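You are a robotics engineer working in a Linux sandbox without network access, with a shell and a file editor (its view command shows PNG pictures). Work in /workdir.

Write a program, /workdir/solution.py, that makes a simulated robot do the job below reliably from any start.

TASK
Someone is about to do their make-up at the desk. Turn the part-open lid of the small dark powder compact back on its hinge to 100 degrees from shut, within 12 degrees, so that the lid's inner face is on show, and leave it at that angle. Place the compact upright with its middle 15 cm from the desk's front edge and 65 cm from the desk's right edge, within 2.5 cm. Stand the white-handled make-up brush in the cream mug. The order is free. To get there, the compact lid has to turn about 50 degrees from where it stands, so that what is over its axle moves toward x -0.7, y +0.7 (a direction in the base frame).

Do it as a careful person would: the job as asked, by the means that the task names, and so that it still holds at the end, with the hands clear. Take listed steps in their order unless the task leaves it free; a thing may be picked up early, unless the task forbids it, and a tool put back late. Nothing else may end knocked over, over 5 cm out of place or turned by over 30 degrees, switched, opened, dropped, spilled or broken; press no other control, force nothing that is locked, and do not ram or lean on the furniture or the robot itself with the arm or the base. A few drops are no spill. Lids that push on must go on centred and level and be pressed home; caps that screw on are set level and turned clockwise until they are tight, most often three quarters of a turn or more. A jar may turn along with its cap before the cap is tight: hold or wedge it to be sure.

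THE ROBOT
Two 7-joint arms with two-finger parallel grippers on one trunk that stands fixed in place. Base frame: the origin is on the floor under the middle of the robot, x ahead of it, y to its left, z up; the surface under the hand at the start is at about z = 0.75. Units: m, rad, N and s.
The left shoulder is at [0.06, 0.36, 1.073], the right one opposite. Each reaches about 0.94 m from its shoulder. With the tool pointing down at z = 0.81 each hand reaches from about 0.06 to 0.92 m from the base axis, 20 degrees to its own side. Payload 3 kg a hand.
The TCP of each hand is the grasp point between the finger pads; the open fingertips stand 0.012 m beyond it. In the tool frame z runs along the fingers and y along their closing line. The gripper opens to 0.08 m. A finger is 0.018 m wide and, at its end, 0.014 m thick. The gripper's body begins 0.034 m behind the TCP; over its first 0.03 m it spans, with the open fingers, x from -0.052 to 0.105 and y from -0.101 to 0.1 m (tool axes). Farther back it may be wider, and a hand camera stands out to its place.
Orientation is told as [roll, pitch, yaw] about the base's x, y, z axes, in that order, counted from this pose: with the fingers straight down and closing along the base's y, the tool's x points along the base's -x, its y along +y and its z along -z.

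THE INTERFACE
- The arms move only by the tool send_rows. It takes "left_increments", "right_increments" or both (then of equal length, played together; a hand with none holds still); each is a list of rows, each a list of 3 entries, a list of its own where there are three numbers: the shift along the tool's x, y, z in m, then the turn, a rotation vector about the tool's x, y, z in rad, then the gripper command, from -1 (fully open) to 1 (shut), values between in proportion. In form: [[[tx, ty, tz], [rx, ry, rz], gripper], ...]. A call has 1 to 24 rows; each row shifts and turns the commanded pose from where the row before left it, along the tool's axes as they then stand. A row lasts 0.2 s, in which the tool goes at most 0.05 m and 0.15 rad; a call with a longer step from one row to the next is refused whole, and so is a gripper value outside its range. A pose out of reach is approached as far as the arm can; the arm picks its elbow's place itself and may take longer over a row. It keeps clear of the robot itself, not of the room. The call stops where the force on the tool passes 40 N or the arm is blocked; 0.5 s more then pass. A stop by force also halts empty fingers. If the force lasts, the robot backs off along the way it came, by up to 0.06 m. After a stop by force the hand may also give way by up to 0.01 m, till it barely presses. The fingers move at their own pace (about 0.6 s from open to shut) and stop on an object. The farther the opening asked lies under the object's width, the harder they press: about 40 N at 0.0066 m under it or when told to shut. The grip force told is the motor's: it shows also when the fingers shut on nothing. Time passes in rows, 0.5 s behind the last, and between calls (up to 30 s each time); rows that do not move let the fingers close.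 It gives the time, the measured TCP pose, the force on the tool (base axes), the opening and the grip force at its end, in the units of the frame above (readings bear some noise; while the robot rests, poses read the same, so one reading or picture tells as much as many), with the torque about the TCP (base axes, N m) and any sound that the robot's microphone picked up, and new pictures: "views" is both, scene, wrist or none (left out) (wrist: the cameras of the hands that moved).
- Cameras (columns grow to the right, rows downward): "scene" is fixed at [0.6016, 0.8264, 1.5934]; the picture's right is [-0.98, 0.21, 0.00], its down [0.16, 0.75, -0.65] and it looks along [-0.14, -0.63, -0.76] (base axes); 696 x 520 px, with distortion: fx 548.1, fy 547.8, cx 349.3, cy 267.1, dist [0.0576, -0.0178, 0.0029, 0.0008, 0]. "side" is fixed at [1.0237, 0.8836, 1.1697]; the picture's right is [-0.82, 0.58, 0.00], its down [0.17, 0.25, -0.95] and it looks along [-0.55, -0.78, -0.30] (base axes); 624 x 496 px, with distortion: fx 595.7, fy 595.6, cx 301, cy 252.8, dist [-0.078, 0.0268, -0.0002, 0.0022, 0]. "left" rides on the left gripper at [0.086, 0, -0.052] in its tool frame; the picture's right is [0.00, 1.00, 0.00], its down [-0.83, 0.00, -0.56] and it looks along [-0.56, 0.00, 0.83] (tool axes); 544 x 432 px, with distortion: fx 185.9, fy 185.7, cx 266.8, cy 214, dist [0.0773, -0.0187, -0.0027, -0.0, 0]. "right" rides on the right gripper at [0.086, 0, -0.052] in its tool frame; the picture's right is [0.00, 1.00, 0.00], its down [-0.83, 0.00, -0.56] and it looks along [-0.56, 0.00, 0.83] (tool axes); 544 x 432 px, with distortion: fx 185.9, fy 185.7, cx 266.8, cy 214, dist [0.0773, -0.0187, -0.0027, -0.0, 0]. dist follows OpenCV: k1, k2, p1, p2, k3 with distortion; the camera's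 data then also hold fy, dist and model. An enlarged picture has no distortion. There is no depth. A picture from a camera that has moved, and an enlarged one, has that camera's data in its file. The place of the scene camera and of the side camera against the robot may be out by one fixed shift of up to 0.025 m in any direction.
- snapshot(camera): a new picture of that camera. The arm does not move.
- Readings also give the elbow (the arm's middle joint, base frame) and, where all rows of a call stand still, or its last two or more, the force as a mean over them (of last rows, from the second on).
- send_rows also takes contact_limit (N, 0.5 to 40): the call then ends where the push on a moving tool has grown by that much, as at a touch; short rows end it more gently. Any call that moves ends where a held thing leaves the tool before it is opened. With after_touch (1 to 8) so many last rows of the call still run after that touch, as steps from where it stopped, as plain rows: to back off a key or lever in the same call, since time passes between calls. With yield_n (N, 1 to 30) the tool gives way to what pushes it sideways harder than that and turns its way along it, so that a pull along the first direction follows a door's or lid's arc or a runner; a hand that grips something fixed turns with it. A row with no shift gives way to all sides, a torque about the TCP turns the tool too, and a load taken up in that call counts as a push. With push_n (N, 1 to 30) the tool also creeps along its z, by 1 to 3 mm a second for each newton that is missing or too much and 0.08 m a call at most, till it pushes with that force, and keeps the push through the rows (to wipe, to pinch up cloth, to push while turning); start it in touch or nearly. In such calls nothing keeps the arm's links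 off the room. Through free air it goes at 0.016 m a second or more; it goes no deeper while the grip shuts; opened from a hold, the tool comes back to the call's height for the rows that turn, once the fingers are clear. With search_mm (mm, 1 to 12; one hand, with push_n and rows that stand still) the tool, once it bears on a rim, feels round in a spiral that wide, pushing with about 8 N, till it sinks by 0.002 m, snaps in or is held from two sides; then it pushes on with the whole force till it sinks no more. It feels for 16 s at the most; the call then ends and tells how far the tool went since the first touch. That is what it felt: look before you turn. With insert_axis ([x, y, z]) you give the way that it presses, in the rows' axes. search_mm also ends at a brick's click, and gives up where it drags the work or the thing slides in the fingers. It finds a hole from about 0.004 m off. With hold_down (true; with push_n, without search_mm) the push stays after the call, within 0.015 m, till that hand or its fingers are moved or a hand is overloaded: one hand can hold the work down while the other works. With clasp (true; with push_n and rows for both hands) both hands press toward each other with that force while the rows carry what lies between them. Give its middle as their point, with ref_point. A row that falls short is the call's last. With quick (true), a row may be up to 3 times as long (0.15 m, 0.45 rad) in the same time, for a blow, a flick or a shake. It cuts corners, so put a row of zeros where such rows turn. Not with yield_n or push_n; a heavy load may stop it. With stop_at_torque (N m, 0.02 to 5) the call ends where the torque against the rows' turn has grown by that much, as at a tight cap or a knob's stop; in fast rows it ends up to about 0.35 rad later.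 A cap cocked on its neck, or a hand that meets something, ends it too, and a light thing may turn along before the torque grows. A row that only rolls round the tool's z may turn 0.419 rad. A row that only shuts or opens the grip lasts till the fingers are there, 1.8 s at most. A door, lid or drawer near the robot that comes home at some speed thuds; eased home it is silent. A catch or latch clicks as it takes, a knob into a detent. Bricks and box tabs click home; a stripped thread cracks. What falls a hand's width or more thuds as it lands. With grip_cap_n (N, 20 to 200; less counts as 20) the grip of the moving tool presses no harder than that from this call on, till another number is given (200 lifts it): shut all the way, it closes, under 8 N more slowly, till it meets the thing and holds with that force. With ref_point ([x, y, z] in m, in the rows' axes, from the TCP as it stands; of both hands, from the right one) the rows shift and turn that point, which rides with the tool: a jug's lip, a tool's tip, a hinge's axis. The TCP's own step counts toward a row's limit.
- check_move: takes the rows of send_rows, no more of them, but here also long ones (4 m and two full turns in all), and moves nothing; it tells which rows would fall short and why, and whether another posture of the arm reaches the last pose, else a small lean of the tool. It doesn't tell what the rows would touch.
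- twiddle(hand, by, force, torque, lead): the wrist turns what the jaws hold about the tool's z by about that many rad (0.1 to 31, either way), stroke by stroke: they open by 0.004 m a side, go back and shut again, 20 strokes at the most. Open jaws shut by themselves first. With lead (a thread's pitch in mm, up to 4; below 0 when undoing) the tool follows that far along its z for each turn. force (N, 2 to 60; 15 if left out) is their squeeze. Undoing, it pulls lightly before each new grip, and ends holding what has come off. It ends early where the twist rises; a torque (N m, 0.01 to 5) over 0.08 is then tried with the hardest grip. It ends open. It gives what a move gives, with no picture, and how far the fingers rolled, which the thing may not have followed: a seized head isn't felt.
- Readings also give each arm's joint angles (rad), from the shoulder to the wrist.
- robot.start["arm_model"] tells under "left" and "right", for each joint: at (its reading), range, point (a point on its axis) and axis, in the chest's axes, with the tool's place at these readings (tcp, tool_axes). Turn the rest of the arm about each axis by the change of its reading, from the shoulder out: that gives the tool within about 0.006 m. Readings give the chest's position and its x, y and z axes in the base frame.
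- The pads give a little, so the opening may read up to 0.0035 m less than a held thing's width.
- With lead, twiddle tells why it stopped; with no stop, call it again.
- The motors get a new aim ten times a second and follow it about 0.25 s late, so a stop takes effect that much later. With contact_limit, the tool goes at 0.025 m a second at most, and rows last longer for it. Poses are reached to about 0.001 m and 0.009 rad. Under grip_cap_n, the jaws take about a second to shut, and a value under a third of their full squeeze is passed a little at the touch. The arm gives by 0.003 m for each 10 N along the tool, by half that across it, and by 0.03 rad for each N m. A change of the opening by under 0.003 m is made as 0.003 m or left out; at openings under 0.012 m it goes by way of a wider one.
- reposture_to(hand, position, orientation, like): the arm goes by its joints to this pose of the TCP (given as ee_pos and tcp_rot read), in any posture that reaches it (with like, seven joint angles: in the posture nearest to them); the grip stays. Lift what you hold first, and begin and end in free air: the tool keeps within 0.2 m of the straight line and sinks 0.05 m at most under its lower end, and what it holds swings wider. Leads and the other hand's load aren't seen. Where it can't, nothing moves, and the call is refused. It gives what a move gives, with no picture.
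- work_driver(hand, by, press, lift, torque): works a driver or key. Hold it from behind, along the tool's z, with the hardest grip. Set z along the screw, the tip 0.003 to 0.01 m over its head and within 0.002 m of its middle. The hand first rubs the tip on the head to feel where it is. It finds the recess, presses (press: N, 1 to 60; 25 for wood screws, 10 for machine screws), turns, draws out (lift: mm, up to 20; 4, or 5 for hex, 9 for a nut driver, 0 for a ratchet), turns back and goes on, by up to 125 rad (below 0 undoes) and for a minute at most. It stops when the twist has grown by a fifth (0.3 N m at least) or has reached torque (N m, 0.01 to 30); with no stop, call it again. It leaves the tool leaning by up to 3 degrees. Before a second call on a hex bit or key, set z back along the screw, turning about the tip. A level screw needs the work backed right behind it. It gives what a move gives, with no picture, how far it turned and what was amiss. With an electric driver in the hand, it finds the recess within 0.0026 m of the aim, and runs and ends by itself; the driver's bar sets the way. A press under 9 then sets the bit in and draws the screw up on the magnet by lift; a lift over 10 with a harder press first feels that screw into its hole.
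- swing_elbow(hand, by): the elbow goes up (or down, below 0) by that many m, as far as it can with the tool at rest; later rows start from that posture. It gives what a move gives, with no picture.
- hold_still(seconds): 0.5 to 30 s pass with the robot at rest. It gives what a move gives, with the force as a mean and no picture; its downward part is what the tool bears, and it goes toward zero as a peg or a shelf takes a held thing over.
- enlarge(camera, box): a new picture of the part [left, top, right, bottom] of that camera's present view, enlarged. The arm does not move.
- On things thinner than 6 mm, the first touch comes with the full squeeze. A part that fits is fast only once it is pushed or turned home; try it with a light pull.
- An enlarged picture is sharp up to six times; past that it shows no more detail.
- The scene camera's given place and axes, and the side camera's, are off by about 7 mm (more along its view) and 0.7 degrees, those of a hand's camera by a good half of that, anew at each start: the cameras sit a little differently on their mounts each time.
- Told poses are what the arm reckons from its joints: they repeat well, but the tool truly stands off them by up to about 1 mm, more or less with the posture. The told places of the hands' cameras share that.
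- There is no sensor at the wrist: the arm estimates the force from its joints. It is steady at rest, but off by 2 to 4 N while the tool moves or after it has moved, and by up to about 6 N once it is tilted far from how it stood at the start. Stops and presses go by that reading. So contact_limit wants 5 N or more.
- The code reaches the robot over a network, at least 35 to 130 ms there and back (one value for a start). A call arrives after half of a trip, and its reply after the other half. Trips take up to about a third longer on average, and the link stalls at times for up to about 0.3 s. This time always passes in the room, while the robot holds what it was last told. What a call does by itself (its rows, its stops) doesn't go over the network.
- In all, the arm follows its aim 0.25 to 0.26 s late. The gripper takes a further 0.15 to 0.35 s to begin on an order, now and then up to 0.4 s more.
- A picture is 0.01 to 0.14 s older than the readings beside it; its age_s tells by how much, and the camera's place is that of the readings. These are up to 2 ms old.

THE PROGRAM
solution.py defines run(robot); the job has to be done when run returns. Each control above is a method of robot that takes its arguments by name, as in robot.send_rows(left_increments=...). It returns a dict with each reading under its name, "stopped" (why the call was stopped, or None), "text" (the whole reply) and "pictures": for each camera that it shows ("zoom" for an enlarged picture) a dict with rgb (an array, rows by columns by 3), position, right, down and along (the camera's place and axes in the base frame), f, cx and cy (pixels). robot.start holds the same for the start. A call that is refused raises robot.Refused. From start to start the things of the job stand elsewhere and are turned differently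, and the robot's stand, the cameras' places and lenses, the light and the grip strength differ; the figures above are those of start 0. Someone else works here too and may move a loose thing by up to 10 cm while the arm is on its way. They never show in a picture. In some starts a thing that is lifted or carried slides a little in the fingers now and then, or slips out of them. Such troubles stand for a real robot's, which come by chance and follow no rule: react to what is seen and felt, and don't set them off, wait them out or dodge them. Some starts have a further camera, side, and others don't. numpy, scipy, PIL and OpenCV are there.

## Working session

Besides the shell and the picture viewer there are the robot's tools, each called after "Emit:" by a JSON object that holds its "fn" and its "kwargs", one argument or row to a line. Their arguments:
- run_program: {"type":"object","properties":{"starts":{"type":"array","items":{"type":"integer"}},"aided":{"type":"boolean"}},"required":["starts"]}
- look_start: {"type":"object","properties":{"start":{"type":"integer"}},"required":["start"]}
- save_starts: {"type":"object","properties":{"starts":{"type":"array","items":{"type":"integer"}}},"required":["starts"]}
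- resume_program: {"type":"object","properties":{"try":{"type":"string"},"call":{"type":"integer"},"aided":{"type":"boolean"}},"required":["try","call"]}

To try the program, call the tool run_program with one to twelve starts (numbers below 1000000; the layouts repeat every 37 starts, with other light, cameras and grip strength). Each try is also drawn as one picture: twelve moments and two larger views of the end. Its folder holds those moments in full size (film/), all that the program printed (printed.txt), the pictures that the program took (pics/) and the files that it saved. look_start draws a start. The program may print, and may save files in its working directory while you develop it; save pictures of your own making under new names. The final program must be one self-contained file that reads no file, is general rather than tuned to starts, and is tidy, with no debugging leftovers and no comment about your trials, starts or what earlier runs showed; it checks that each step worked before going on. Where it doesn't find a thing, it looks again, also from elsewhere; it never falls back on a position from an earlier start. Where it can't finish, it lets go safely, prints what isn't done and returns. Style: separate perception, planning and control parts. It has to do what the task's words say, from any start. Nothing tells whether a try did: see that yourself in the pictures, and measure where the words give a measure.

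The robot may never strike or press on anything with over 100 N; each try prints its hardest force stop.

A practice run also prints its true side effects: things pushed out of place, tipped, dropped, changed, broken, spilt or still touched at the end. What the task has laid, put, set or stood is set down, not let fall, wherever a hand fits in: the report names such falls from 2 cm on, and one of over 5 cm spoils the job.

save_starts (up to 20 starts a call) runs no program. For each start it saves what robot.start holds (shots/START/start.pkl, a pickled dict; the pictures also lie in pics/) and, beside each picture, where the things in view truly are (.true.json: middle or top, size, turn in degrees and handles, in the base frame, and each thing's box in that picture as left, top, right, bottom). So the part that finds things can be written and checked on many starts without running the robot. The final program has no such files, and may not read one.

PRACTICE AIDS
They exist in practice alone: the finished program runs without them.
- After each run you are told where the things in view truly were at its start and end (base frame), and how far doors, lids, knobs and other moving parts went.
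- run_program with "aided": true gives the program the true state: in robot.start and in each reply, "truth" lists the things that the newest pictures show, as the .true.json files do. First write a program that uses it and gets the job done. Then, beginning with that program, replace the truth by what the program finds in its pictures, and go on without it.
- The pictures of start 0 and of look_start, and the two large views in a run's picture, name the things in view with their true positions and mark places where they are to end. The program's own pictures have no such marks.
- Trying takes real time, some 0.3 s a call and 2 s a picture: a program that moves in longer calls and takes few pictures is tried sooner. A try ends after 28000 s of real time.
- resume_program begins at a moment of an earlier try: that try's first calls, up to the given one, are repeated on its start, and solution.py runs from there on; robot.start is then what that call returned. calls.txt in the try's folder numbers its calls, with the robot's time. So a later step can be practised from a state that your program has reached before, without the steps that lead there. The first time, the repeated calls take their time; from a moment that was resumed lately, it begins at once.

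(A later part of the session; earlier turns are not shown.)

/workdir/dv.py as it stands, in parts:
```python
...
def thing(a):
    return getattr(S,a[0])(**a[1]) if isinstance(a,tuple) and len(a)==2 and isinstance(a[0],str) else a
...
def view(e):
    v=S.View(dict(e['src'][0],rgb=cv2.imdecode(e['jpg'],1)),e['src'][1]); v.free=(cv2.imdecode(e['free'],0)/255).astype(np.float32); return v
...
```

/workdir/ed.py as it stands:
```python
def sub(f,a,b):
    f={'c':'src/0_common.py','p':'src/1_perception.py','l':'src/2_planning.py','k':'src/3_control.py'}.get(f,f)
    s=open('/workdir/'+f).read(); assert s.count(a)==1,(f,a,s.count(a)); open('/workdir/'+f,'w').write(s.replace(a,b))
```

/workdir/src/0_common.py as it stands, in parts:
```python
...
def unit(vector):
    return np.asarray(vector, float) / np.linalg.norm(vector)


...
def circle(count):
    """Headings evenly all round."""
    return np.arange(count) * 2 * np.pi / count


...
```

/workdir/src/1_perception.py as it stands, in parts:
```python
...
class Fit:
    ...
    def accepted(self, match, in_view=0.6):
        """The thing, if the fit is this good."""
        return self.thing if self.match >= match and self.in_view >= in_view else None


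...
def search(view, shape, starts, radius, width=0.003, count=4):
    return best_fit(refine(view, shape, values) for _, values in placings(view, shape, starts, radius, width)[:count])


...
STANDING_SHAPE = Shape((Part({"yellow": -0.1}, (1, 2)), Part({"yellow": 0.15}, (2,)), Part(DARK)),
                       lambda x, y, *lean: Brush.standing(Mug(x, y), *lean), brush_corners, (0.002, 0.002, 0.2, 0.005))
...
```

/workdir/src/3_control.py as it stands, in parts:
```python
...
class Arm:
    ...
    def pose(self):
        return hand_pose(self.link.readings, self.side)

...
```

```bash
cd /workdir && cat src/2_planning.py
```

```text
# ======================================================================================
# Planning
# ======================================================================================

OPEN_GAP, BRUSH_GAP = 0.08, 0.04
FINGER_LIFT = 0.002         # fingertips over the desk at a grasp
GOOD_ROOM, LEAST_ROOM = 0.015, 0.006
GOOD_SLACK, LEAST_SLACK = 0.35, 0.08
TRAVEL_Z = DESK_Z + 0.24
APPROACH = 0.065
CARRY_LIFT = 0.012
# Away from the front the desk is crowded, first with flat things and then with tall ones:
# (distance from the front edge, height kept free, room that is left there if need be).
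CROWDED = ((0.33, 0.025, LEAST_ROOM), (0.47, 0.22, -np.inf))


class Chain:
    """Kinematics of one arm, for many postures at once."""

    def __init__(self, model, chest):
        self.rest = np.array(model["at"])
        self.low, self.high = np.array(model["range"]).T
        self.points = chest.to_base(np.array(model["point"]))
        self.axes = np.array([unit(axis) for axis in model["axis"]]) @ chest.axes.T
        self.tool = Pose(chest.to_base(np.array(model["tcp"])), chest.axes @ np.array(model["tool_axes"]).T)
        self.seeds = np.tile(self.rest, (3, 1))
        self.seeds[:, 6] = np.linspace(self.low[6], self.high[6], 7)[1::2]

    def forward(self, joints):
        rotation, shift = np.tile(np.eye(3), (len(joints), 1, 1)), np.zeros((len(joints), 3))
        axes, points = [], []
        for axis, point, angle in zip(self.axes, self.points, (joints - self.rest).T):
            axes.append(rotation @ axis)
            points.append(rotation @ point + shift)
            rotation = rotation @ Rotation.from_rotvec(np.outer(angle, axis)).as_matrix()
            shift = points[-1] - rotation @ point
        tcp = rotation @ self.tool.point + shift
        axes, points = np.stack(axes, 1), np.stack(points, 1)
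        jacobian = np.concatenate([np.cross(axes, tcp[:, None] - points), 0.3 * axes], 2).transpose(0, 2, 1)
        return tcp, rotation @ self.tool.axes, jacobian

    def solve(self, joints, poses, rounds):
        """Postures near the given ones for these poses, and their slack to the joints' ends (below 0: missed)."""
        points, axes = np.array([p.point for p in poses]), np.array([p.axes for p in poses])
        for _ in range(rounds):
            tcp, now, jacobian = self.forward(joints)
            twist = Rotation.from_matrix(axes @ now.transpose(0, 2, 1)).as_rotvec()
            error = np.hstack([points - tcp, 0.3 * twist])
            ease = 0.3 * (np.maximum(0, self.low + 0.5 - joints) - np.maximum(0, joints - self.high + 0.5))
            ease[:, 2] -= 0.15 * joints[:, 2]
            flipped = jacobian.transpose(0, 2, 1)
            rest = error[..., None] - jacobian @ ease[..., None]
            step = ease + (flipped @ np.linalg.solve(jacobian @ flipped + 4e-4 * np.eye(6), rest))[..., 0]
            step *= np.minimum(1, 0.4 / (np.abs(step).max(1, keepdims=True) + 1e-9))
            joints = np.clip(joints + step, self.low, self.high)
        slack = np.minimum(joints - self.low, self.high - joints).min(1)
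        slack = np.minimum(slack, joints[:, 3] - 0.65)      # a straight elbow has no reach in reserve
        return joints, np.where(np.linalg.norm(error, axis=1) < 0.01, slack, -1.0)

    def posture(self, pose):
        """The posture with the most slack for a pose."""
        joints, slack = self.solve(self.seeds, [pose] * len(self.seeds), 30)
        return joints[slack.argmax()]

    def slack(self, sequences):
        """For each sequence of poses, the least slack in the best winding of the wrist."""
        joints, least = np.tile(self.seeds, (len(sequences), 1)), np.inf
        for index, poses in enumerate(zip(*sequences)):
            joints, slack = self.solve(joints, [p for p in poses for _ in self.seeds], 12 if index else 30)
            least = np.minimum(least, slack)
        return least.reshape(len(sequences), -1).max(1)

    def follow(self, joints, path):
        """The slack at each pose of a path that begins in this posture."""
        joints, slacks = np.array([joints]), []
        for pose in path:
            joints, slack = self.solve(joints, [pose], 4)
            slacks.append(slack[0])
        return np.array(slacks)


def box_points(low, high, spacing=0.009):
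    """Points on the faces of a box."""
    ticks = [np.linspace(a, b, max(2, int(np.ceil((b - a) / spacing)) + 1)) for a, b in zip(low, high)]
    grid = np.stack(np.meshgrid(*ticks), -1).reshape(-1, 3)
    return grid[(np.isclose(grid, low) | np.isclose(grid, high)).any(1)]


def finger_points(gap):
    finger = np.vstack([box_points((-0.009, 0, -0.008), (0.009, 0.014, 0.012)),
                        box_points((-0.011, 0.004, -0.036), (0.011, 0.027, -0.016))]) + [0, gap / 2, 0]
    return np.vstack([finger, finger * [1, -1, 1]])


# The gripper's housing, its side socket, the camera with its bracket, and the wrist, in the tool frame.
BODY_PARTS = (box_points((-0.024, -0.102, -0.14), (0.024, 0.102, -0.035), 0.012),
              box_points((-0.053, -0.018, -0.084), (-0.028, 0.018, -0.046)),
              box_points((-0.014, -0.014, -0.014), (0.014, 0.014, 0.014)) @ HAND_CAMERA.axes.T + [0.087, 0, -0.069],
              np.linspace((0.025, 0, -0.1), (0.075, 0, -0.075), 6),
              lathe(*[(0.055, -back) for back in np.arange(0.1, 0.27, 0.02)], count=21))
BODY_POINTS = np.vstack(BODY_PARTS)


def hand_points(gap):
    return np.vstack([BODY_POINTS, finger_points(gap)])


def hand_blockers(pose, gap, own_camera):
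    """The parts of a hand that can hide something from its own camera or from the other one."""
    parts = [*np.split(finger_points(gap), 2), *(BODY_PARTS[:1] if own_camera else BODY_PARTS)]
    return [pose.to_base(part) for part in parts]


def brush_points(brush):
    lengths = np.linspace(0, BRUSH_LENGTH, 20)
    radii = np.where(lengths > FERRULE_END, HEAD_RADIUS, HANDLE_RADIUS)[:, None]
    across = frame(brush.axis, unit([0.3, 0.5, 0.1]) + 0.01 * UP)
    return np.vstack([brush.at(lengths) + radii * (across @ level(a)) for a in circle(6)])


def compact_points(compact):
    h = COMPACT_HALF
    return np.vstack([compact.base_pose.to_base(box_points((-h, -h, 0), (h, h, BASE_HEIGHT))),
                      compact.lid_pose.to_base(box_points((-h, -h, 0), (h, h, LID_THICKNESS)))])


def box_distance(points, pose, low, high):
    local = pose.to_local(points)
    return np.linalg.norm(np.maximum(0, np.maximum(low - local, local - high)), axis=-1)


def post_distance(points, foot, radius, height):
    local = points - foot
    return np.hypot(np.maximum(0, np.hypot(local[:, 0], local[:, 1]) - radius), np.maximum(0, local[:, 2] - height))


def rod_distance(points, brush, start, end, radius):
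    nearest = brush.at(np.clip((points - brush.tip) @ brush.axis, start, end))
    return np.linalg.norm(points - nearest, axis=-1) - radius


def room(world, points):
    """The least distance of these points from the things of the world and the crowded part of the desk."""
    gaps, height = [np.ones(1)], points[:, 2] - DESK_Z
    if world.desk:
        depth = world.desk.from_front(points)
        gaps += [np.maximum(start - depth, height - top).clip(min=least) for start, top, least in CROWDED]
    points = points[height < BRUSH_LENGTH + 0.05]
    if world.mug:
        mug = world.mug
        gaps.append(post_distance(points, mug.foot, MUG_RADIUS, MUG_HEIGHT))
        if mug.handle is None:
            gaps.append(post_distance(points, mug.foot, MUG_HANDLE_REACH, MUG_HEIGHT - 0.008))
        else:
            far_corner = MUG_HANDLE_REACH, 0.012, MUG_HEIGHT - 0.008
            gaps.append(box_distance(points, mug.pose, (0, -0.012, 0), far_corner))
    if world.compact:
        h = COMPACT_HALF
        gaps.append(box_distance(points, world.compact.base_pose, (-h, -h, 0), (h, h, BASE_HEIGHT)))
        gaps.append(box_distance(points, world.compact.lid_pose, (-h, -h, -0.003), (h + 0.002, h, LID_THICKNESS)))
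    if world.brush:
        gaps.append(rod_distance(points, world.brush, 0, FERRULE_END, HANDLE_RADIUS + 0.002))
        gaps.append(rod_distance(points, world.brush, FERRULE_END + 0.01, HEAD_MIDDLE + 0.005, HEAD_RADIUS + 0.004))
    return min(gap.min(initial=1.0) for gap in gaps)


def swept(path, points):
    return np.vstack([pose.to_base(points) for pose in path])


def hand_room(world, path, gap, load=None):
    """Room along a path for the hand and its load (points in the tool frame); the hand's body also clears the desk."""
    points = hand_points(gap) if load is None else np.vstack([hand_points(gap), load])
    return min(room(world, swept(path, points)), swept(path, BODY_POINTS)[:, 2].min() - DESK_Z)


def blend(start, end, step=0.04, angle=0.12, long_way=False):
    """Poses on a straight line from start (left out) to end; long_way turns the other way round the vertical."""
    quaternion = Rotation.from_matrix(end.axes @ start.axes.T).as_quat()
    spin = wrap(2 * np.arctan2(quaternion[2], quaternion[3]))
    if long_way:
        spin -= np.copysign(2 * np.pi, spin)
    lean = Rotation.from_matrix(start.axes.T @ turn(UP, -spin) @ end.axes).as_rotvec()
    shift = end.point - start.point
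    count = int(max(np.linalg.norm(shift) / step, (abs(spin) + np.linalg.norm(lean)) / angle)) + 1
    return [Pose(start.point + part * shift, turn(UP, part * spin) @ start.axes @ turn(lean, part))
            for part in np.arange(1, count + 1) / count]


def through(poses, step=0.02, angle=0.12):
    """A fine path through these poses, the first one included."""
    return [poses[0]] + [pose for a, b in zip(poses, poses[1:]) for pose in blend(a, b, step, angle)]


def raised(pose, height):
    return pose.shifted(max(0.0, height - pose.point[2]) * UP)


def plan_routes(world, chain, joints, start, end, gap, load=None, high=False):
    """Clear paths from start to end that the joints allow, the best first; `high` ones pass over everything."""
    def lowest(path):
        return swept(path, hand_points(gap) if load is None else load)[:, 2].min()

    wanted = min(GOOD_ROOM, hand_room(world, [start, end], gap, load)) - 0.002
    floor = min(DESK_Z + 0.01, lowest([start, end])) - 0.002
    heights = (() if high else (0.0, TRAVEL_Z - 0.1)) + (TRAVEL_Z, TRAVEL_Z + 0.08)
    step, routes = 0.04 if load is None else 0.025, []
    for long_way in (False, True):
        for height in heights:
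            above, over = raised(start, height), raised(end, height)
            path = blend(start, above, step) + blend(above, over, step, long_way=long_way) + blend(over, end, step)
            if hand_room(world, path, gap, load) >= wanted and lowest(path) >= floor:
                slacks = chain.follow(joints, path)
                ease = min(slacks[-1], GOOD_SLACK) if slacks.min() >= 0 else -1.0
                routes.append((ease - 0.002 * len(path), path))
                break
    return [path for _, path in sorted(routes, key=lambda route: -route[0])]


@dataclass(frozen=True)
class Option:
    cost: float
    sides: tuple            # the arms that may do it, the preferred one first
    poses: list
    gap: float              # opening of the fingers on the way

    @property
    def side(self):
        return self.sides[0]


def choose(chains, options, room_of, count=4):
    """The best few of the options that have room and are in reach, each with one arm chosen."""
    chosen, waiting = [], sorted(options, key=lambda option: option.cost)
    while waiting and (len(chosen) < count or waiting[0].cost < chosen[count - 1].cost):
        batch, waiting = [(option, room_of(option)) for option in waiting[:12]], waiting[12:]
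        for side, chain in chains.items():
            own = [(option, free) for option, free in batch if side in option.sides and free >= LEAST_ROOM]
            for (option, free), slack in zip(own, chain.slack([option.poses for option, _ in own]) if own else []):
                if slack >= LEAST_SLACK:
                    extra = 0.7 * option.sides.index(side) + 150 * max(0, GOOD_ROOM - free) + 4 * max(0, GOOD_SLACK - slack)
                    chosen.append(replace(option, cost=option.cost + extra, sides=(side,)))
        chosen.sort(key=lambda option: option.cost)
    return chosen[:count]


def nearer_first(point):
    return SIDES if point[1] > 0.06 else SIDES[::-1]


def camera_pose(place, target, heading):
    """The tool pose that puts the hand camera at place, aimed at target, with the fingers toward heading."""
    down, _, along = frame(target - place, level(heading)).T
    axes = np.column_stack([np.cross(down, along), down, along]) @ HAND_CAMERA.axes.T
    return Pose(place - axes @ HAND_CAMERA.point, axes)


def survey_poses(desk):
    """Pairs of poses from which the two hand cameras overlook the desk; the later ones are for a second look."""
    front = desk.corner[0] if desk else 0.49
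    for depth, left, right in ((0.07, 0.27, -0.33), (0.17, 0.45, -0.12), (0.12, 0.06, -0.56), (0.2, 0.2, -0.36)):
        places = [np.array([front + depth, y, DESK_Z + 0.4]) for y in (left, right)]
        yield {side: camera_pose(place, place + [0.08, 0, -0.4], 0.0) for side, place in zip(SIDES, places)}


def watch_pose(side, target, work=()):
    """Well to that hand's own side of the target and of other places of work, looking across at the target."""
    sign = 1 if side == "left" else -1
    reach = max(sign * point[1] for point in (target, *work))
    place = np.array([0.5, sign * np.clip(reach + 0.45, 0.05, 0.62), DESK_Z + 0.36])
    return camera_pose(place, target + 0.03 * UP, -sign * np.pi / 2)


def plan_look(world, chains, side, target, outward):
    """Poses with the camera close above the target, at best upright and on its `outward` side."""
    options, foot = [], np.array([target[0], target[1], DESK_Z])
    swings = np.radians([0, 30, -30, 60, -60, 90, -90, 135, -135, 180])
    for swing, height, lean in product(swings, (0.17, 0.22), np.radians([0, 15, 30])):
        away = level(np.arctan2(outward[1], outward[0]) + swing)
        pose = Pose(foot + height * UP - 0.02 * away, frame(-UP, away)).turned(foot, turn([0, -1, 0], lean))
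        options.append(Option(abs(swing) + 10 * height + 3 * lean, (side,), [pose], OPEN_GAP))
    return choose(chains, options, lambda option: hand_room(world, option.poses, OPEN_GAP) - 0.01)


def on_desk(pose, gap):
    """The pose moved up or down so that its fingertips just clear the desk."""
    return pose.shifted((DESK_Z + FINGER_LIFT - pose.to_base(finger_points(gap))[:, 2].min()) * UP)


def brush_grasp(brush, length, tilt, roll, flip=1):
    """Fingers across the lying brush, the hand tilted toward the bristles; with flip 1 the camera is over them."""
    ahead = level(brush.heading)
    axes = turn(ahead, roll) @ frame(-np.cos(tilt) * UP - np.sin(tilt) * ahead, flip * ahead)
    pose = on_desk(Pose(brush.at(length), axes), BRUSH_GAP)
    return pose.shifted(np.cross(ahead, UP) * np.tan(roll) * (pose.point[2] - brush.at(length)[2]))


def as_held(pose, brush):
    """The brush in the tool frame, once the fingers have drawn it into the plane between them."""
    return Brush(pose.to_local(brush.tip) * [1, 0, 1], unit(brush.axis @ pose.axes * [1, 0, 1]))


def plan_insertion(world, chains, side, held):
    """Poses (over the mug, tip on its floor, backed off) for a brush that lies as `held` in the tool frame."""
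    mug, options = world.mug, []
    others = [world.desk.goal] + ([world.compact.foot] if world.compact else [])
    for heading, lean in product(circle(16), np.radians([12, 15])):
        axis = np.cos(lean) * UP + np.sin(lean) * level(heading)
        axes = frame(axis, level(heading)) @ frame(held.axis, UP).T
        down = Pose(mug.foot + MUG_FLOOR * UP - 0.007 * level(heading) - axes @ held.tip, axes)
        head = Brush.standing(mug, heading).at(HEAD_MIDDLE)
        crowding = sum(max(0.0, 0.2 - np.linalg.norm((head - other)[:2])) for other in others)
        poses = [down.shifted((MUG_HEIGHT + 0.015) * UP), down, down.backed(APPROACH)]
        options.append(Option(10 * crowding + lean, (side,), poses, BRUSH_GAP))
    bare = replace(world, brush=None)
    return choose(chains, options, lambda option: hand_room(bare, through(option.poses), BRUSH_GAP) + 0.004)


def plan_brush_pick(world, chains):
    """Grasps (above, on the brush, lifted) from which the same hand can stand the brush in the mug."""
    brush, options = world.brush, []
    for tilt, roll in product(np.radians([25, 18]), np.radians([0, 10, -10, 20, -20])):
        grasp = brush_grasp(brush, 0.114, tilt, roll)
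        poses = [grasp.shifted(APPROACH * UP), grasp, grasp.shifted(0.11 * UP)]
        options.append(Option(3 * abs(roll) - 3 * tilt, nearer_first(world.mug.foot), poses, BRUSH_GAP))
    bare = replace(world, brush=None)
    for plan in choose(chains, options, lambda option: hand_room(bare, through(option.poses[1:], 0.03), BRUSH_GAP), 8):
        if plan_insertion(world, chains, plan.side, as_held(plan.poses[1], brush)):
            yield plan


def free_places(world, size):
    """Points of the desk's front strip, the roomiest and most central first."""
    places = [world.desk.point(depth, along) for depth in (0.11, 0.16) for along in np.arange(0.35, 1.05, 0.05)]
    return sorted(places, key=lambda p: 0.25 * abs(p[1]) - min(size, room(world, (p + 0.03 * UP)[None])))


def plan_brush_lay(world, chains, side, held):
    """Poses (above, down, above) that lay a held brush where it is easy to pick up."""
    bare, options = replace(world, brush=None), []
    for rank, place in enumerate(free_places(bare, 0.17)[:5]):
        for heading in circle(8):
            brush = Brush.lying(place[0], place[1], heading)
            regrasp = brush_grasp(brush, 0.114, np.radians(25), 0.0)
            if min(hand_room(bare, [regrasp], BRUSH_GAP), room(bare, brush_points(brush)) - 0.01) < GOOD_ROOM:
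                continue
            axes = frame(brush.axis, -UP) @ frame(held.axis, UP).T
            down = Pose(brush.tip - axes @ held.tip, axes)
            down = raised(down, on_desk(down, BRUSH_GAP).point[2])
            reach = max(0.0, GOOD_SLACK - chains[nearer_first(world.mug.foot)[0]].slack([[regrasp]])[0])
            poses = [down.shifted(0.11 * UP), down, down.shifted(APPROACH * UP)]
            options.append(Option(0.1 * rank + 4 * reach, (side,), poses, BRUSH_GAP))
    return choose(chains, options, lambda option: hand_room(bare, through(option.poses[:2], 0.03), BRUSH_GAP))


def plan_brush_shift(world, chains):
    """Any grasp (above, on the brush, lifted) that gets the brush out of a tight or far place."""
    brush, options = world.brush, []
    for length, tilt, flip in product((0.1, 0.075, 0.05, 0.025), np.radians([0, -20, 15]), (1, -1)):
        grasp = brush_grasp(brush, length, tilt, 0.0, flip)
        poses = [grasp.shifted(APPROACH * UP), grasp, grasp.shifted(0.11 * UP)]
        options.append(Option(10 * (0.1 - length) + abs(tilt), nearer_first(brush.middle), poses, BRUSH_GAP))
    bare = replace(world, brush=None)
    return choose(chains, options, lambda option: hand_room(bare, through(option.poses[1:], 0.03), BRUSH_GAP))


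def lid_grasp(compact, offset, flip):
    """Fingers on the lid's side edges; the hand is `offset` further round the hinge than the lid itself."""
    lid = compact.lid_pose
    axes = turn(compact.hinge_axis, offset) @ frame(-lid.axes[:, 0], -flip * lid.axes[:, 2])
    return Pose(lid.to_base(np.array([0.012, 0, LID_THICKNESS / 2])), axes)


def lid_pinch(compact, swing, flip):
    """Fingers on the lid's two faces, for where the hand has no room along the hinge."""
    lid = compact.lid_pose
    axes = turn(lid.axes[:, 2], swing) @ frame(-lid.axes[:, 0], flip * lid.axes[:, 1])
    return Pose(lid.to_base(np.array([0.014, 0, LID_THICKNESS / 2])), axes)


def base_grasp(compact, tilt, flip):
    """Fingers on the base's sides, the hand tilted away from the open lid."""
    ahead = level(compact.heading)
    axes = frame(-np.cos(tilt) * UP - np.sin(tilt) * ahead, flip * ahead)
    return on_desk(Pose(compact.foot + 0.008 * ahead, axes), OPEN_GAP)


def plan_lid(world, chains):
    """Poses (backed off, on the lid, half way, at the goal angle, backed off) that turn the lid on its hinge."""
    compact, options = world.compact, []
    sweep = LID_GOAL - compact.lid
    for offset, flip in product(np.radians([-22, -10, 2, 14, 26, 38, 48]), (1, -1)):
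        grasp = lid_grasp(compact, offset, flip)
        arc = [grasp.turned(compact.hinge, turn(compact.hinge_axis, part * sweep)) for part in (0, 0.5, 1)]
        lean = abs(compact.lid + sweep / 2 + offset - np.pi / 2)
        poses = [grasp.backed(APPROACH)] + arc + [arc[-1].backed(APPROACH)]
        options.append(Option(1.5 * lean - 0.1 * flip, nearer_first(compact.foot), poses, OPEN_GAP))
    bare = replace(world, compact=None)
    return choose(chains, options, lambda option: hand_room(bare, through(option.poses), OPEN_GAP))


def plan_compact_move(world, chains, grasps, lifts):
    """Poses (backed off, grasp, lifted, over the goal, down, backed off) for grasps given as (cost, pose, gap)."""
    compact, options = world.compact, []
    bare, alone = replace(world, compact=None), replace(world, mug=None, brush=None)
    for cost, grasp, gap in grasps:
        own = room(alone, grasp.to_base(BODY_POINTS)) + 0.004
        if min(own, hand_room(bare, [grasp], gap)) < LEAST_ROOM:
            continue
        for spin, lift in product(np.radians([0, 30, -30, 60, -60, 90, -90, 125, -125]), lifts):
            down = grasp.turned(compact.foot, turn(UP, spin)).shifted(world.desk.goal - compact.foot)
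            carry = [grasp, grasp.shifted(lift * UP), down.shifted(lift * UP), down]
            options.append(Option(cost + 0.6 * abs(spin) + 20 * lift, nearer_first(compact.foot),
                                  [grasp.backed(APPROACH)] + carry + [down.backed(APPROACH)], gap))

    def room_of(option):
        load = option.poses[1].to_local(compact_points(compact))
        free = hand_room(bare, through(option.poses, 0.03, 0.25), option.gap)
        return min(free, room(replace(bare, desk=None), swept(through(option.poses[1:5]), load)))

    return choose(chains, options, room_of)


def plan_carry(world, chains):
    """Lift the open compact by its base and set it down at the goal."""
    grasps = [(abs(tilt - 0.38) - 0.1 * flip, base_grasp(world.compact, tilt, flip), OPEN_GAP)
              for tilt, flip in product(np.radians([12, 22, 32]), (1, -1))]
    return plan_compact_move(world, chains, grasps, (CARRY_LIFT, 0.2))


def plan_draw(world, chains):
    """Draw the compact over the desk by its lid, for where its base is out of reach or hemmed in."""
    compact = world.compact
    grasps = [(abs(lean), lid_grasp(compact, np.pi / 2 - compact.lid + lean, flip), OPEN_GAP)
              for lean, flip in product(np.radians([0, -22, 22]), (1, -1))]
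    grasps += [(2 + abs(swing), lid_pinch(compact, swing, flip), BRUSH_GAP)
               for swing, flip in product(np.radians([0, -25, 25]), (1, -1))]
    return plan_compact_move(world, chains, grasps, (0.0,))
```

```bash
cd /workdir && cat src/3_control.py; cat trace.py
```

```text
# ======================================================================================
# Control
# ======================================================================================

TOOL_DOWN = np.diag([-1.0, 1.0, -1.0])
ROWS_PER_CALL = 24
TOUCH_N, BUMP_N = 6.0, 9.0
GENTLE_GRIP_N, FIRM_GRIP_N = 20.0, 60.0
ROUNDS, TRIES_PER_STEP = 16, 5

# The openings at which the fingers hold what they should.
ON_COMPACT, ON_LID_FACES = (0.055, 0.068), (0.003, 0.012)
ON_FERRULE, ON_BRUSH = (0.0155, 0.023), (0.006, 0.023)


class NoWay(Trouble):
    """No pose with room and in reach was found for a step."""


class Link:
    """The robot with its latest readings."""

    def __init__(self, robot):
        self.robot, self.readings = robot, robot.start

    def call(self, control, **arguments):
        try:
            reply = getattr(self.robot, control)(**arguments)
        except self.robot.Refused as refusal:
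            raise Trouble(f"{control} was refused: {refusal}") from refusal
        if "left_ee_pos" in reply:
            self.readings = reply
        return reply


def hand_pose(readings, side):
    axes = Rotation.from_euler("xyz", readings[f"{side}_tcp_rot"]).as_matrix() @ TOOL_DOWN
    return Pose(np.array(readings[f"{side}_ee_pos"]), axes)


class Arm:
    """One arm with its gripper."""

    def __init__(self, link, side):
        self.link, self.side, self.aimed_gap = link, side, OPEN_GAP
        start = link.robot.start
        chest = Pose(np.array(start["chest position"]), np.array(start["chest axes"]).T)
        self.chain = Chain(start["arm_model"][side], chest)
        self.camera = Camera(link, side)

    @property
    def pose(self):
        return hand_pose(self.link.readings, self.side)

    @property
    def joints(self):
        return np.array(self.link.readings[f"{self.side}_joint angles"])

    @property
    def gap(self):
        return self.link.readings[f"{self.side}_finger_gap"]

    @property
    def holds(self):
        return self.aimed_gap == 0.0 and self.gap > 0.003

    def send(self, control, path, **options):
        rows, last = [], self.pose
        for pose in path:
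            twist = Rotation.from_matrix(last.axes.T @ pose.axes).as_rotvec()
            rows.append([last.to_local(pose.point).tolist(), twist.tolist(), 1 - 2 * self.aimed_gap / OPEN_GAP])
            last = pose
        return self.link.call(control, **{f"{self.side}_increments": rows}, **options)

    def can_follow(self, path):
        picks = np.unique(np.linspace(0, len(path) - 1, ROWS_PER_CALL).round().astype(int))
        try:
            return "every row is in reach" in self.send("check_move", [path[i] for i in picks])["text"]
        except Trouble:
            return False

    def is_at(self, goal, distance=0.004, angle=0.04):
        twist = Rotation.from_matrix(self.pose.axes.T @ goal.axes).magnitude()
        return np.linalg.norm(self.pose.point - goal.point) < distance and twist < angle

    def follow(self, path, **options):
        """Moves along a path; tells whether the hand got to its end."""
        for first in range(0, len(path), ROWS_PER_CALL):
            part = path[first:first + ROWS_PER_CALL]
            stopped = self.send("send_rows", part, **options)["stopped"]
            if stopped and self.holds:
                self.wait(0.6)      # fingers that have lost their hold need time to shut
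            if stopped or not self.is_at(part[-1], 0.006, 0.025):
                return self.is_at(path[-1])
        return True

    def move(self, goal, step=0.03):
        if not self.follow(blend(self.pose, goal, step)):
            raise Trouble(f"the {self.side} hand was stopped on its way")

    def feel(self, goal, limit):
        """Goes slowly toward the goal until it touches something; tells how far short it stopped."""
        self.follow(blend(self.pose, goal, 0.005), contact_limit=limit)
        return np.linalg.norm(self.pose.point - goal.point)

    def open(self, gap):
        if gap != self.aimed_gap:
            self.aimed_gap = gap
            self.send("send_rows", [self.pose])

    def close(self, force):
        self.aimed_gap = 0.0
        self.send("send_rows", [self.pose], grip_cap_n=force)
        self.wait(0.5)

    def wait(self, seconds):
        self.link.call("hold_still", seconds=seconds)


class Camera:
    """The camera on one hand."""

    def __init__(self, link, side):
        self.link, self.side, self.shift = link, side, None

    def view(self, picture):
        readings = self.link.readings
        blockers = [part for side in SIDES for part in
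                    hand_blockers(hand_pose(readings, side), readings[f"{side}_finger_gap"], side == self.side)]
        return View(picture, np.zeros(3) if self.shift is None else self.shift, blockers)

    def wide_view(self):
        """The first picture that shows the open fingers also tells how the camera sits on its mount."""
        picture = self.link.call("snapshot", camera=self.side)["pictures"][self.side]
        if self.shift is None and self.link.readings[f"{self.side}_finger_gap"] > OPEN_GAP - 0.001:
            self.shift = find_camera_shift(picture, hand_pose(self.link.readings, self.side))
        return self.view(picture)

    def close_view(self, point, radius):
        """An enlarged view round a point, or None if the camera faces elsewhere."""
        tool = hand_pose(self.link.readings, self.side)
        right, down, along = (tool.axes @ HAND_CAMERA.axes).T
        whole = View({**self.link.robot.start["pictures"][self.side], "position": tool.to_base(HAND_CAMERA.point),
                      "right": right, "down": down, "along": along})
        if not whole.covers(point):
            return None
        pixels = whole.project(point + radius * np.array([right, -right, down, -down, along, -along]))
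        box = np.clip([pixels.min(0), pixels.max(0) + 1], 0, whole.size).astype(int)
        return self.view(self.link.call("enlarge", camera=self.side, box=box.ravel().tolist())["pictures"]["zoom"])


class Job:
    """Looks at the desk, does the first step that is still open, and looks again."""

    def __init__(self, robot):
        self.link = Link(robot)
        self.arms = {side: Arm(self.link, side) for side in SIDES}
        self.chains = {side: arm.chain for side, arm in self.arms.items()}
        self.world = World()
        self.missed = {}        # for each thing and check, where the check last failed to see the thing
        self.tries = Counter()

    def other(self, arm):
        return self.arms[SIDES[arm.side == "left"]]

    def note(self, **things):
        self.world = replace(self.world, **things)

    # ---- getting about ---------------------------------------------------------------

    def try_travel(self, arm, goal, then=(), load=None, high=False):
        """Takes a clear route to the goal from which the poses of `then` can be followed, if there is one."""
        world = self.world if load is None else replace(self.world, brush=None)
        onward = through([goal, *then], 0.06, 0.3)[1:]
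        for path in plan_routes(world, arm.chain, arm.joints, arm.pose, goal, max(arm.aimed_gap, arm.gap), load, high):
            if arm.can_follow(path + onward):
                if not arm.follow(path):
                    raise Trouble(f"the {arm.side} hand was stopped on its way")
                return True
        return False

    def travel(self, arm, goal):
        """Takes an empty hand to a pose high over the desk, by its joints if no straight route will do."""
        if arm.is_at(goal) or self.try_travel(arm, goal, high=True):
            return
        arm.follow(blend(arm.pose, raised(arm.pose, TRAVEL_Z + 0.05)))
        above = raised(goal, TRAVEL_Z + 0.05)
        self.link.call("reposture_to", hand=arm.side, position=above.point.tolist(),
                       orientation=Rotation.from_matrix(above.axes @ TOOL_DOWN).as_euler("xyz").tolist(),
                       like=arm.chain.posture(above).tolist())
        arm.move(goal)

    def start_on(self, plans, load=None):
        """Takes a hand to the first pose of the first plan that its arm can carry out."""
        for plan in plans:
            if self.try_travel(self.arms[plan.side], plan.poses[0], plan.poses[1:], load):
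                return plan
        raise NoWay("no plan can be reached")

    # ---- looking ---------------------------------------------------------------------

    def survey(self):
        """Finds the desk and the things from above, and looks again from elsewhere while one is missing."""
        found = World(self.world.desk)
        for poses in survey_poses(self.world.desk):
            outward_first = sorted(SIDES, key=lambda side: (poses[side].point[1] - self.arms[side].pose.point[1])
                                   * (-1 if side == "left" else 1))
            for arm in (self.arms[side] for side in outward_first):
                try:
                    self.travel(arm, poses[arm.side])
                except Trouble as trouble:
                    print(f"survey: {trouble}")
                arm.open(OPEN_GAP)
            found = self.complete(found, [arm.camera.wide_view() for arm in self.arms.values()])
            if not found.missing:
                break
        self.world = found

    def complete(self, found, views):
        """Adds what is missing in `found`, looking first where it was before and then at likely spots."""
        desk, before = found.desk or find_desk(views), self.world
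        if desk is None:
            return found
        mug = (found.mug or before.mug and self.pick_out(find_mug, [before.mug.middle], 0.11)
               or self.pick_out(find_mug, mug_spots(views, desk), 0.11))
        brush = found.brush or mug and self.pick_out(
            lambda view, _: find_standing_brush(view, mug, before.brush), [mug.rim], 0.11)
        spots = others_first(dark_spots(views, desk), mug and mug.foot)
        brush = brush or self.pick_out(lambda view, head: find_lying_brush(view, head, mug), spots, 0.16)
        spots = ([before.compact.middle] if before.compact else []) + others_first(spots, brush and brush.at(HEAD_MIDDLE))
        compact = found.compact or self.pick_out(lambda view, near: find_compact(view, near, before.compact), spots, 0.11)
        return World(desk, compact, mug, brush)

    def pick_out(self, find, places, radius):
        """The first thing that `find` makes out in enlarged views of these places."""
        for place in places:
            arms = sorted(self.arms.values(), key=lambda arm: np.linalg.norm(arm.pose.point - place))
            for arm in arms:
                near = np.linalg.norm(arm.pose.point - place) < 0.65
                view = near and arm.camera.close_view(place, radius)
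                thing = view and find(view, place)
                if thing:
                    return thing
        return None

    def doubt(self, name, check):
        """A check missed a thing. The step ends, unless the thing was found in that place again since."""
        thing, earlier = getattr(self.world, name), self.missed.get((name, check))
        self.missed[name, check] = thing
        if earlier is None or not alike(thing, earlier, 0.008):
            raise Trouble(f"the {name} is not where it was")

    def measure(self, arm, name):
        """Takes the exact place of a thing from close above."""
        thing = getattr(self.world, name)
        if name == "compact":
            view = arm.camera.close_view(thing.middle, 0.085)
            seen = view and find_compact(view, thing.middle, thing)
        else:
            view = arm.camera.close_view(thing.middle, 0.12)
            seen = view and track(view, thing).accepted(0.55)
        if seen and (name == "compact" or alike(seen, thing, 0.016)):
            self.note(**{name: seen})
        else:
            self.doubt(name, "above")

    def confirm(self, view, name, distance, check):
        """Makes sure that a thing is still in its place, if the view shows enough of that place."""
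        thing = getattr(self.world, name)
        if thing and view.covers(thing.middle):
            fit = track(view, thing)
            if fit.in_view > 0.45 and not (fit.match > 0.42 and alike(fit.thing, thing, distance)):
                self.doubt(name, check)

    def look_round(self, arm, name=None):
        """Checks the thing that the hand is going for, and the mug if that is near enough to be in the way."""
        view, mug = arm.camera.wide_view(), self.world.mug
        if name:
            self.confirm(view, name, 0.005 if name == "compact" else 0.007, "near")
        if mug and np.linalg.norm((mug.foot - arm.pose.point)[:2]) < 0.25:
            self.confirm(view, "mug", 0.014, "beside" if name else "above")

    def mug_has_moved(self, watcher):
        """Looks at the mug from the side, and notes its new place if it has one."""
        mug = self.world.mug
        view = watcher.camera.close_view(mug.middle, 0.17)
        seen = view and track(view, mug, 0.12).accepted(0.5, 0.35)
        if not seen:
            self.doubt("mug", "side")
        elif not alike(seen, mug, 0.016):
            self.note(mug=seen)
        return self.world.mug is not mug

    # ---- grasping --------------------------------------------------------------------

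    def reach_for(self, name, planner, destination):
        """Brings the open fingers round a thing, looking at it on the way; gives the arm and its plan."""
        plan = next(iter(planner(self.world, self.chains)), None)
        if plan is None:
            raise NoWay(f"there is no grasp on the {name}")
        arm, target = self.arms[plan.side], getattr(self.world, name).middle
        self.travel(self.other(arm), watch_pose(self.other(arm).side, destination, [target]))
        self.start_on(plan_look(self.world, self.chains, arm.side, target, plan.poses[1].axes[:, 0]))
        self.measure(arm, name)
        self.look_round(arm)
        arm.open(plan.gap)
        plan = self.start_on(planner(self.world, {arm.side: arm.chain}))
        arm.open(plan.gap)
        self.look_round(arm, name)
        try:
            for _ in range(2):
                short = arm.feel(plan.poses[1], BUMP_N)
                if name == "compact":
                    self.confirm(arm.camera.wide_view(), name, 0.005, "last")
                if short < 0.003:
                    return arm, plan
            raise Trouble(f"the hand met something on its way to the {name}")
        except Trouble:
            arm.move(plan.poses[0], 0.015)
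            raise

    def take(self, arm, plan, force, widths):
        arm.close(force)
        gap = arm.gap
        if not widths[0] < gap < widths[1]:
            self.let_go(arm, plan.gap, plan.poses[0])
            raise Trouble(f"the fingers closed to {gap * 1000:.0f} mm")

    def let_go(self, arm, gap, retreat=None):
        """Opens the fingers and backs off; fingers that are shut on nothing open only once they are clear."""
        if arm.holds:
            arm.open(gap)
            arm.wait(0.5)
        arm.follow(blend(arm.pose, retreat or arm.pose.backed(APPROACH), 0.015))
        arm.open(gap)

    def set_down(self, arm, pose, beyond=0.002):
        """Lowers what the hand holds until it touches; tells how far above the pose that was."""
        for _ in range(2):
            arm.feel(pose.shifted(-beyond * UP), TOUCH_N)
            if arm.pose.point[2] < pose.point[2] + 0.004 or not arm.holds:
                break
        return arm.pose.point[2] - pose.point[2]

    # ---- the compact -----------------------------------------------------------------

    def turn_lid(self):
        arm, plan = self.reach_for("compact", plan_lid, self.world.compact.middle)
        self.take(arm, plan, GENTLE_GRIP_N, ON_COMPACT)
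        compact = self.world.compact
        arc = [plan.poses[1].turned(compact.hinge, turn(compact.hinge_axis, angle))
               for angle in np.linspace(0, LID_GOAL - compact.lid, 16)[1:]]
        try:
            if not arm.follow(arc):
                raise Trouble("the lid did not turn all the way")
            self.note(compact=replace(compact, lid=LID_GOAL))
        finally:
            self.let_go(arm, plan.gap)

    def move_compact(self, planner, force):
        goal = self.world.desk.goal
        arm, plan = self.reach_for("compact", planner, goal)
        self.take(arm, plan, force, ON_COMPACT if plan.gap == OPEN_GAP else ON_LID_FACES)
        _, _, lifted, over, down, _ = plan.poses
        try:
            if not arm.follow(through([arm.pose, lifted, over], 0.015, 0.08)[1:]):
                raise Trouble("the compact did not get to its place")
            self.note(compact=replace(self.world.compact, x=goal[0], y=goal[1]))
        finally:
            height = arm.pose.point[2] - down.point[2]
            if arm.holds and height > 0.003:
                self.set_down(arm, arm.pose.shifted(-height * UP))
            self.let_go(arm, plan.gap)

    def carry_compact(self):
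        self.move_compact(plan_carry, FIRM_GRIP_N)

    def draw_compact(self):
        self.move_compact(plan_draw, GENTLE_GRIP_N)

    # ---- the brush -------------------------------------------------------------------

    def lift_brush(self, planner, destination, widths):
        """Picks the brush up; gives the arm, how the brush lies in its tool frame, and the way to put it back."""
        arm, plan = self.reach_for("brush", planner, destination)
        self.take(arm, plan, FIRM_GRIP_N, widths)
        held = as_held(arm.pose, self.world.brush)
        arm.follow(blend(arm.pose, plan.poses[2], 0.015))
        return arm, held, replace(plan, poses=plan.poses[::-1])

    def require_hold(self, arm):
        if not arm.holds:
            raise Trouble("the brush slipped out of the fingers")

    def lay_brush(self, arm, held, way_back):
        """Lays the held brush on a free place of the desk, or else where it came from."""
        self.require_hold(arm)
        plan = self.start_on(plan_brush_lay(self.world, self.chains, arm.side, held) + [way_back], brush_points(held))
        arm.move(plan.poses[1].shifted(0.02 * UP), 0.02)
        self.set_down(arm, plan.poses[1].shifted(0.002 * UP))
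        self.let_go(arm, plan.gap, plan.poses[2])

    def shift_brush(self):
        self.lay_brush(*self.lift_brush(plan_brush_shift, self.world.desk.goal, ON_BRUSH))

    def lower_into_mug(self, arm, held):
        """Sets the handle's tip on the mug's floor, while the other hand's camera checks where the mug is."""
        watcher = self.other(arm)
        for _ in range(3):
            self.require_hold(arm)
            plan = self.start_on(plan_insertion(self.world, self.chains, arm.side, held), brush_points(held))
            over, down, _ = plan.poses
            post = watch_pose(watcher.side, self.world.mug.middle)
            if not watcher.is_at(post):
                self.try_travel(watcher, post, high=True)
            if self.mug_has_moved(watcher):
                continue
            short = self.set_down(arm, down, 0.008)
            self.require_hold(arm)
            if self.mug_has_moved(watcher):
                arm.move(over, 0.015)
            elif short > 0.012:
                raise Trouble("the brush met something over the mug's floor")
            else:
                return
        raise Trouble("the mug does not stay in its place")

    def stand_brush(self):
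        arm, held, way_back = self.lift_brush(plan_brush_pick, self.world.mug.middle, ON_FERRULE)
        try:
            self.lower_into_mug(arm, held)
        except Trouble as trouble:
            self.require_hold(arm)
            arm.move(raised(arm.pose, TRAVEL_Z), 0.015)
            self.lay_brush(arm, held, way_back)
            raise Trouble(str(trouble)) from trouble
        self.let_go(arm, BRUSH_GAP)
        brush = find_standing_brush(arm.camera.wide_view(), self.world.mug)
        self.note(brush=brush or Brush.standing(self.world.mug, np.arctan2(*(arm.pose.axes @ held.axis)[1::-1])))

    # ---- the whole job ---------------------------------------------------------------

    def open_steps(self):
        """The steps that are still to do, the preferred one first."""
        world, steps = self.world, []
        if world.brush and world.mug and not world.brush.stands:
            steps += [self.stand_brush, self.shift_brush]
        if world.compact:
            lid_set = abs(world.compact.lid - LID_GOAL) < LID_AIM
            if not lid_set:
                steps.append(self.turn_lid)
            if np.linalg.norm(world.compact.foot - world.desk.goal) > PLACE_AIM:
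                steps += [self.carry_compact] * int(lid_set) + [self.draw_compact]
        return [step for step in steps if self.tries[step] < TRIES_PER_STEP]

    def attempt(self, steps):
        """Does the first step for which there is a way; tells whether there was one."""
        for step in steps:
            self.tries[step] += 1
            try:
                step()
                print(f"{step.__name__}: done")
                return True
            except Trouble as trouble:
                print(f"{step.__name__}: {trouble}")
                self.free_hands()
                if not isinstance(trouble, NoWay):
                    return True
        return False

    def free_hands(self):
        """Whatever a hand still holds is lowered until it rests, and let go."""
        for arm in self.arms.values():
            if arm.holds:
                self.set_down(arm, arm.pose.shifted((DESK_Z + 0.014 - arm.pose.point[2]) * UP))
                self.let_go(arm, OPEN_GAP)

    def work(self):
        self.survey()
        for _ in range(ROUNDS):
            steps = self.open_steps()
            if not steps:
                return
            tried = self.attempt(steps)
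            self.survey()
            if not tried:
                return

    def shortfalls(self):
        """What isn't done, by the latest look at the desk."""
        world = self.world
        lines = [f"the {name} was not found" for name in world.missing]
        if world.brush and not world.brush.stands:
            lines.append("the brush is not in the mug")
        if world.compact:
            distance = np.linalg.norm(world.compact.foot - world.desk.goal)
            if abs(world.compact.lid - LID_GOAL) > LID_LIMIT:
                lines.append(f"the lid stands at {np.degrees(world.compact.lid):.0f} degrees")
            if distance > PLACE_LIMIT:
                lines.append(f"the compact is {distance * 100:.1f} cm from its place")
        return lines


def run(robot):
    job = Job(robot)
    try:
        job.work()
    except Exception as error:
        print(f"Stopped: {error}")
        job.free_hands()
    shortfalls = job.shortfalls()
    print("Not done: " + "; ".join(shortfalls) if shortfalls else "The job is done.")


# ---------------- practice only ----------------
import time as _t
_N=open('notes.txt','w'); TR={}; _CL=[0,0]
def _w(*a): print(f'[{_CL[1]} {_CL[0]:.0f}s]',*a,file=_N,flush=True)
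_print=print
def print(*a,**k):
    _print(*a,**k)
    if 'file' not in k: _w('>>',*a)
_call=Link.call
def _brief(t): return (tuple(t['centre']),t.get('yaw'),t.get('tilt'),t.get('now'))
def call(self,control,**a):
    _CL[1]+=1
    r=_call(self,control,**a); _CL[0]=self.readings['clock']
    if r.get('stopped'): _w('stopped:',r['stopped'][:110])
    if control=='check_move' and 'every row' not in r['text']: _w('check:',r['text'][:200].replace('\n',' | '))
    if r.get('pictures'):
        for t in r.get('truth',[]):
            n=t['name']
            if n in('powder compact','compact lid','mug','makeup brush') and (n not in TR or _brief(t)!=_brief(TR[n])): _w('truth',n,_brief(t))
            TR[n]=t
    return r
Link.call=call
def _d(t):
    if isinstance(t,Compact): return f'compact {t.x:.4f} {t.y:.4f} yaw {np.degrees(wrap(t.heading+np.pi/2)):.1f} lid {np.degrees(t.lid):.1f}'
    if isinstance(t,Mug): return f'mug {t.x:.4f} {t.y:.4f} {t.handle and round(np.degrees(wrap(t.handle)))}'
    if isinstance(t,Brush): return f'brush {t.at(0.0865).round(4)} {np.degrees(t.heading):.1f} stands {t.stands}'
    return str(np.round(t,4))
_acc=Fit.accepted
def acc(self,m,v=0.6):
    r=_acc(self,m,v); _w('fit',_d(self.thing),f'match {self.match:.2f} view {self.in_view:.2f}','ok' if r is not None else 'NO'); return r
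Fit.accepted=acc
_track=track
def track(view,thing,radius=0.012):
    f=_track(view,thing,radius); _w('track',_d(f.thing),f'match {f.match:.2f} view {f.in_view:.2f} off {1000*np.linalg.norm(f.thing.middle-thing.middle):.1f}'); return f
_sd=Job.set_down
def sd(self,arm,*a):
    r=_sd(self,arm,*a); _w(f'set_down {r*1000:.1f} gap {arm.gap}'); return r
Job.set_down=sd
_fd=find_desk
def find_desk(v):
    d=_fd(v); _w('desk',d and d.goal.round(4)); return d
_work=Job.work
def work(self):
    try: _work(self)
    except Exception:
        import traceback; _w(traceback.format_exc()); raise
Job.work=work
import pickle as _p
_D=[]; _depth=[0]
def _plain(a):
    if isinstance(a,(Compact,Mug,Brush)): return (type(a).__name__,dict(vars(a)))
    return a
_V=View.__init__
def vinit(self,picture,shift=(0.,0.,0.),blockers=()):
    _V(self,picture,shift,blockers); self.src=({k:v for k,v in picture.items() if k!='rgb'},shift)
View.__init__=vinit
def _dump(name):
    f=globals()[name]
    def g(view,*a):
        r=f(view,*a)
        _D.append(dict(fn=name,call=_CL[1],jpg=cv2.imencode('.jpg',view.rgb,[1,97])[1],free=cv2.imencode('.png',(view.free*255).astype(np.uint8))[1],src=view.src,args=[_plain(x) for x in a],truth=dict(TR),
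                       res=_plain(r.thing if isinstance(r,Fit) else r)))
        return r
    globals()[name]=g
for _n in('find_mug','find_compact','find_lying_brush','find_standing_brush','track'): _dump(_n)
_run=run
def run(robot):
    try: _run(robot)
    finally: _p.dump(_D,open('views.pkl','wb'))
```

```bash
cd /workdir && cat > e1.py <<'EOF'
from ed import sub
sub('p','''    """Less is asked of the picture where the brush is `known` to have stood like that before."""
    starts = [(mug.x, mug.y, heading, splay) for heading in circle(48) for splay in (0.031, 0.02, 0.01, 0.0)]
    fit = search(view, STANDING_SHAPE, starts, 0.003)
    as_before = known is not None and known.stands and known.axis @ fit.thing.axis > 0.97
    return fit.accepted(0.42 if as_before else 0.66, 0.5)
''','''    """Seen end-on, the brush looks like the shade in an empty mug: such a view can only confirm a `known` one."""
    starts = [(mug.x, mug.y, heading, splay) for heading in circle(48) for splay in (0.031, 0.02, 0.01, 0.0)]
    fit = search(view, STANDING_SHAPE, starts, 0.003)
    if known and known.stands and known.axis @ fit.thing.axis > 0.97:
        return fit.accepted(0.45, 0.5)
    end_on = unit(view.pose.point - fit.thing.middle) @ fit.thing.axis > np.cos(np.radians(25))
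    return None if end_on else fit.accepted(0.6, 0.5)
''')
EOF
python3 e1.py; cat dv.py; cat nt.sh; ls; ls tries 2>/dev/null | tail -30
```

```text
from rp import *
import collections
def thing(a):
    return getattr(S,a[0])(**a[1]) if isinstance(a,tuple) and len(a)==2 and isinstance(a[0],str) else a
def items(pats,fn=None):
    for pat in pats:
      for f in sorted(glob.glob(f'/workdir/runs/{pat}/views.pkl')):
        for e in pickle.load(open(f,'rb')):
            if fn is None or e['fn'] in fn: e['run']=f.split('/')[-2]; yield e
def view(e):
    v=S.View(dict(e['src'][0],rgb=cv2.imdecode(e['jpg'],1)),e['src'][1]); v.free=(cv2.imdecode(e['free'],0)/255).astype(np.float32); return v
def args(e): return [thing(a) for a in e['args']]
def tw(e):
    T=dict(e['truth']); T['desk front']={'top':[0,0,0]}; w=world_of(T); b=T['makeup brush']
    if b['centre'][2]>0.8: w=S.replace(w,brush=S.Brush.standing(w.mug,np.radians(b['yaw'])))
    return w
#!/bin/bash
# disturbances and messages of a run
for d in /workdir/runs/$1_*; do echo "== $(basename $d)"; grep ">>\|Traceback\|Error" $d/notes.txt | grep -v ": done\|job is done" | cut -c1-140; done
__pycache__
aid.py
build.sh
data.py
dev.py
dv.py
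e1.py
e2.py
e3.py
e4.py
e5.py
e6.py
ed.py
kit.py
lg.py
mc.py
mg.py
mk.sh
mont.py
nt.sh
o2.txt
pics
rp.py
runs
shots
solution.py
src
start0
t1.py
t2.py
t3.py
t4.py
t5.py
tabul.py
tcal.py
tp.py
tplan.py
trace.py
v
```

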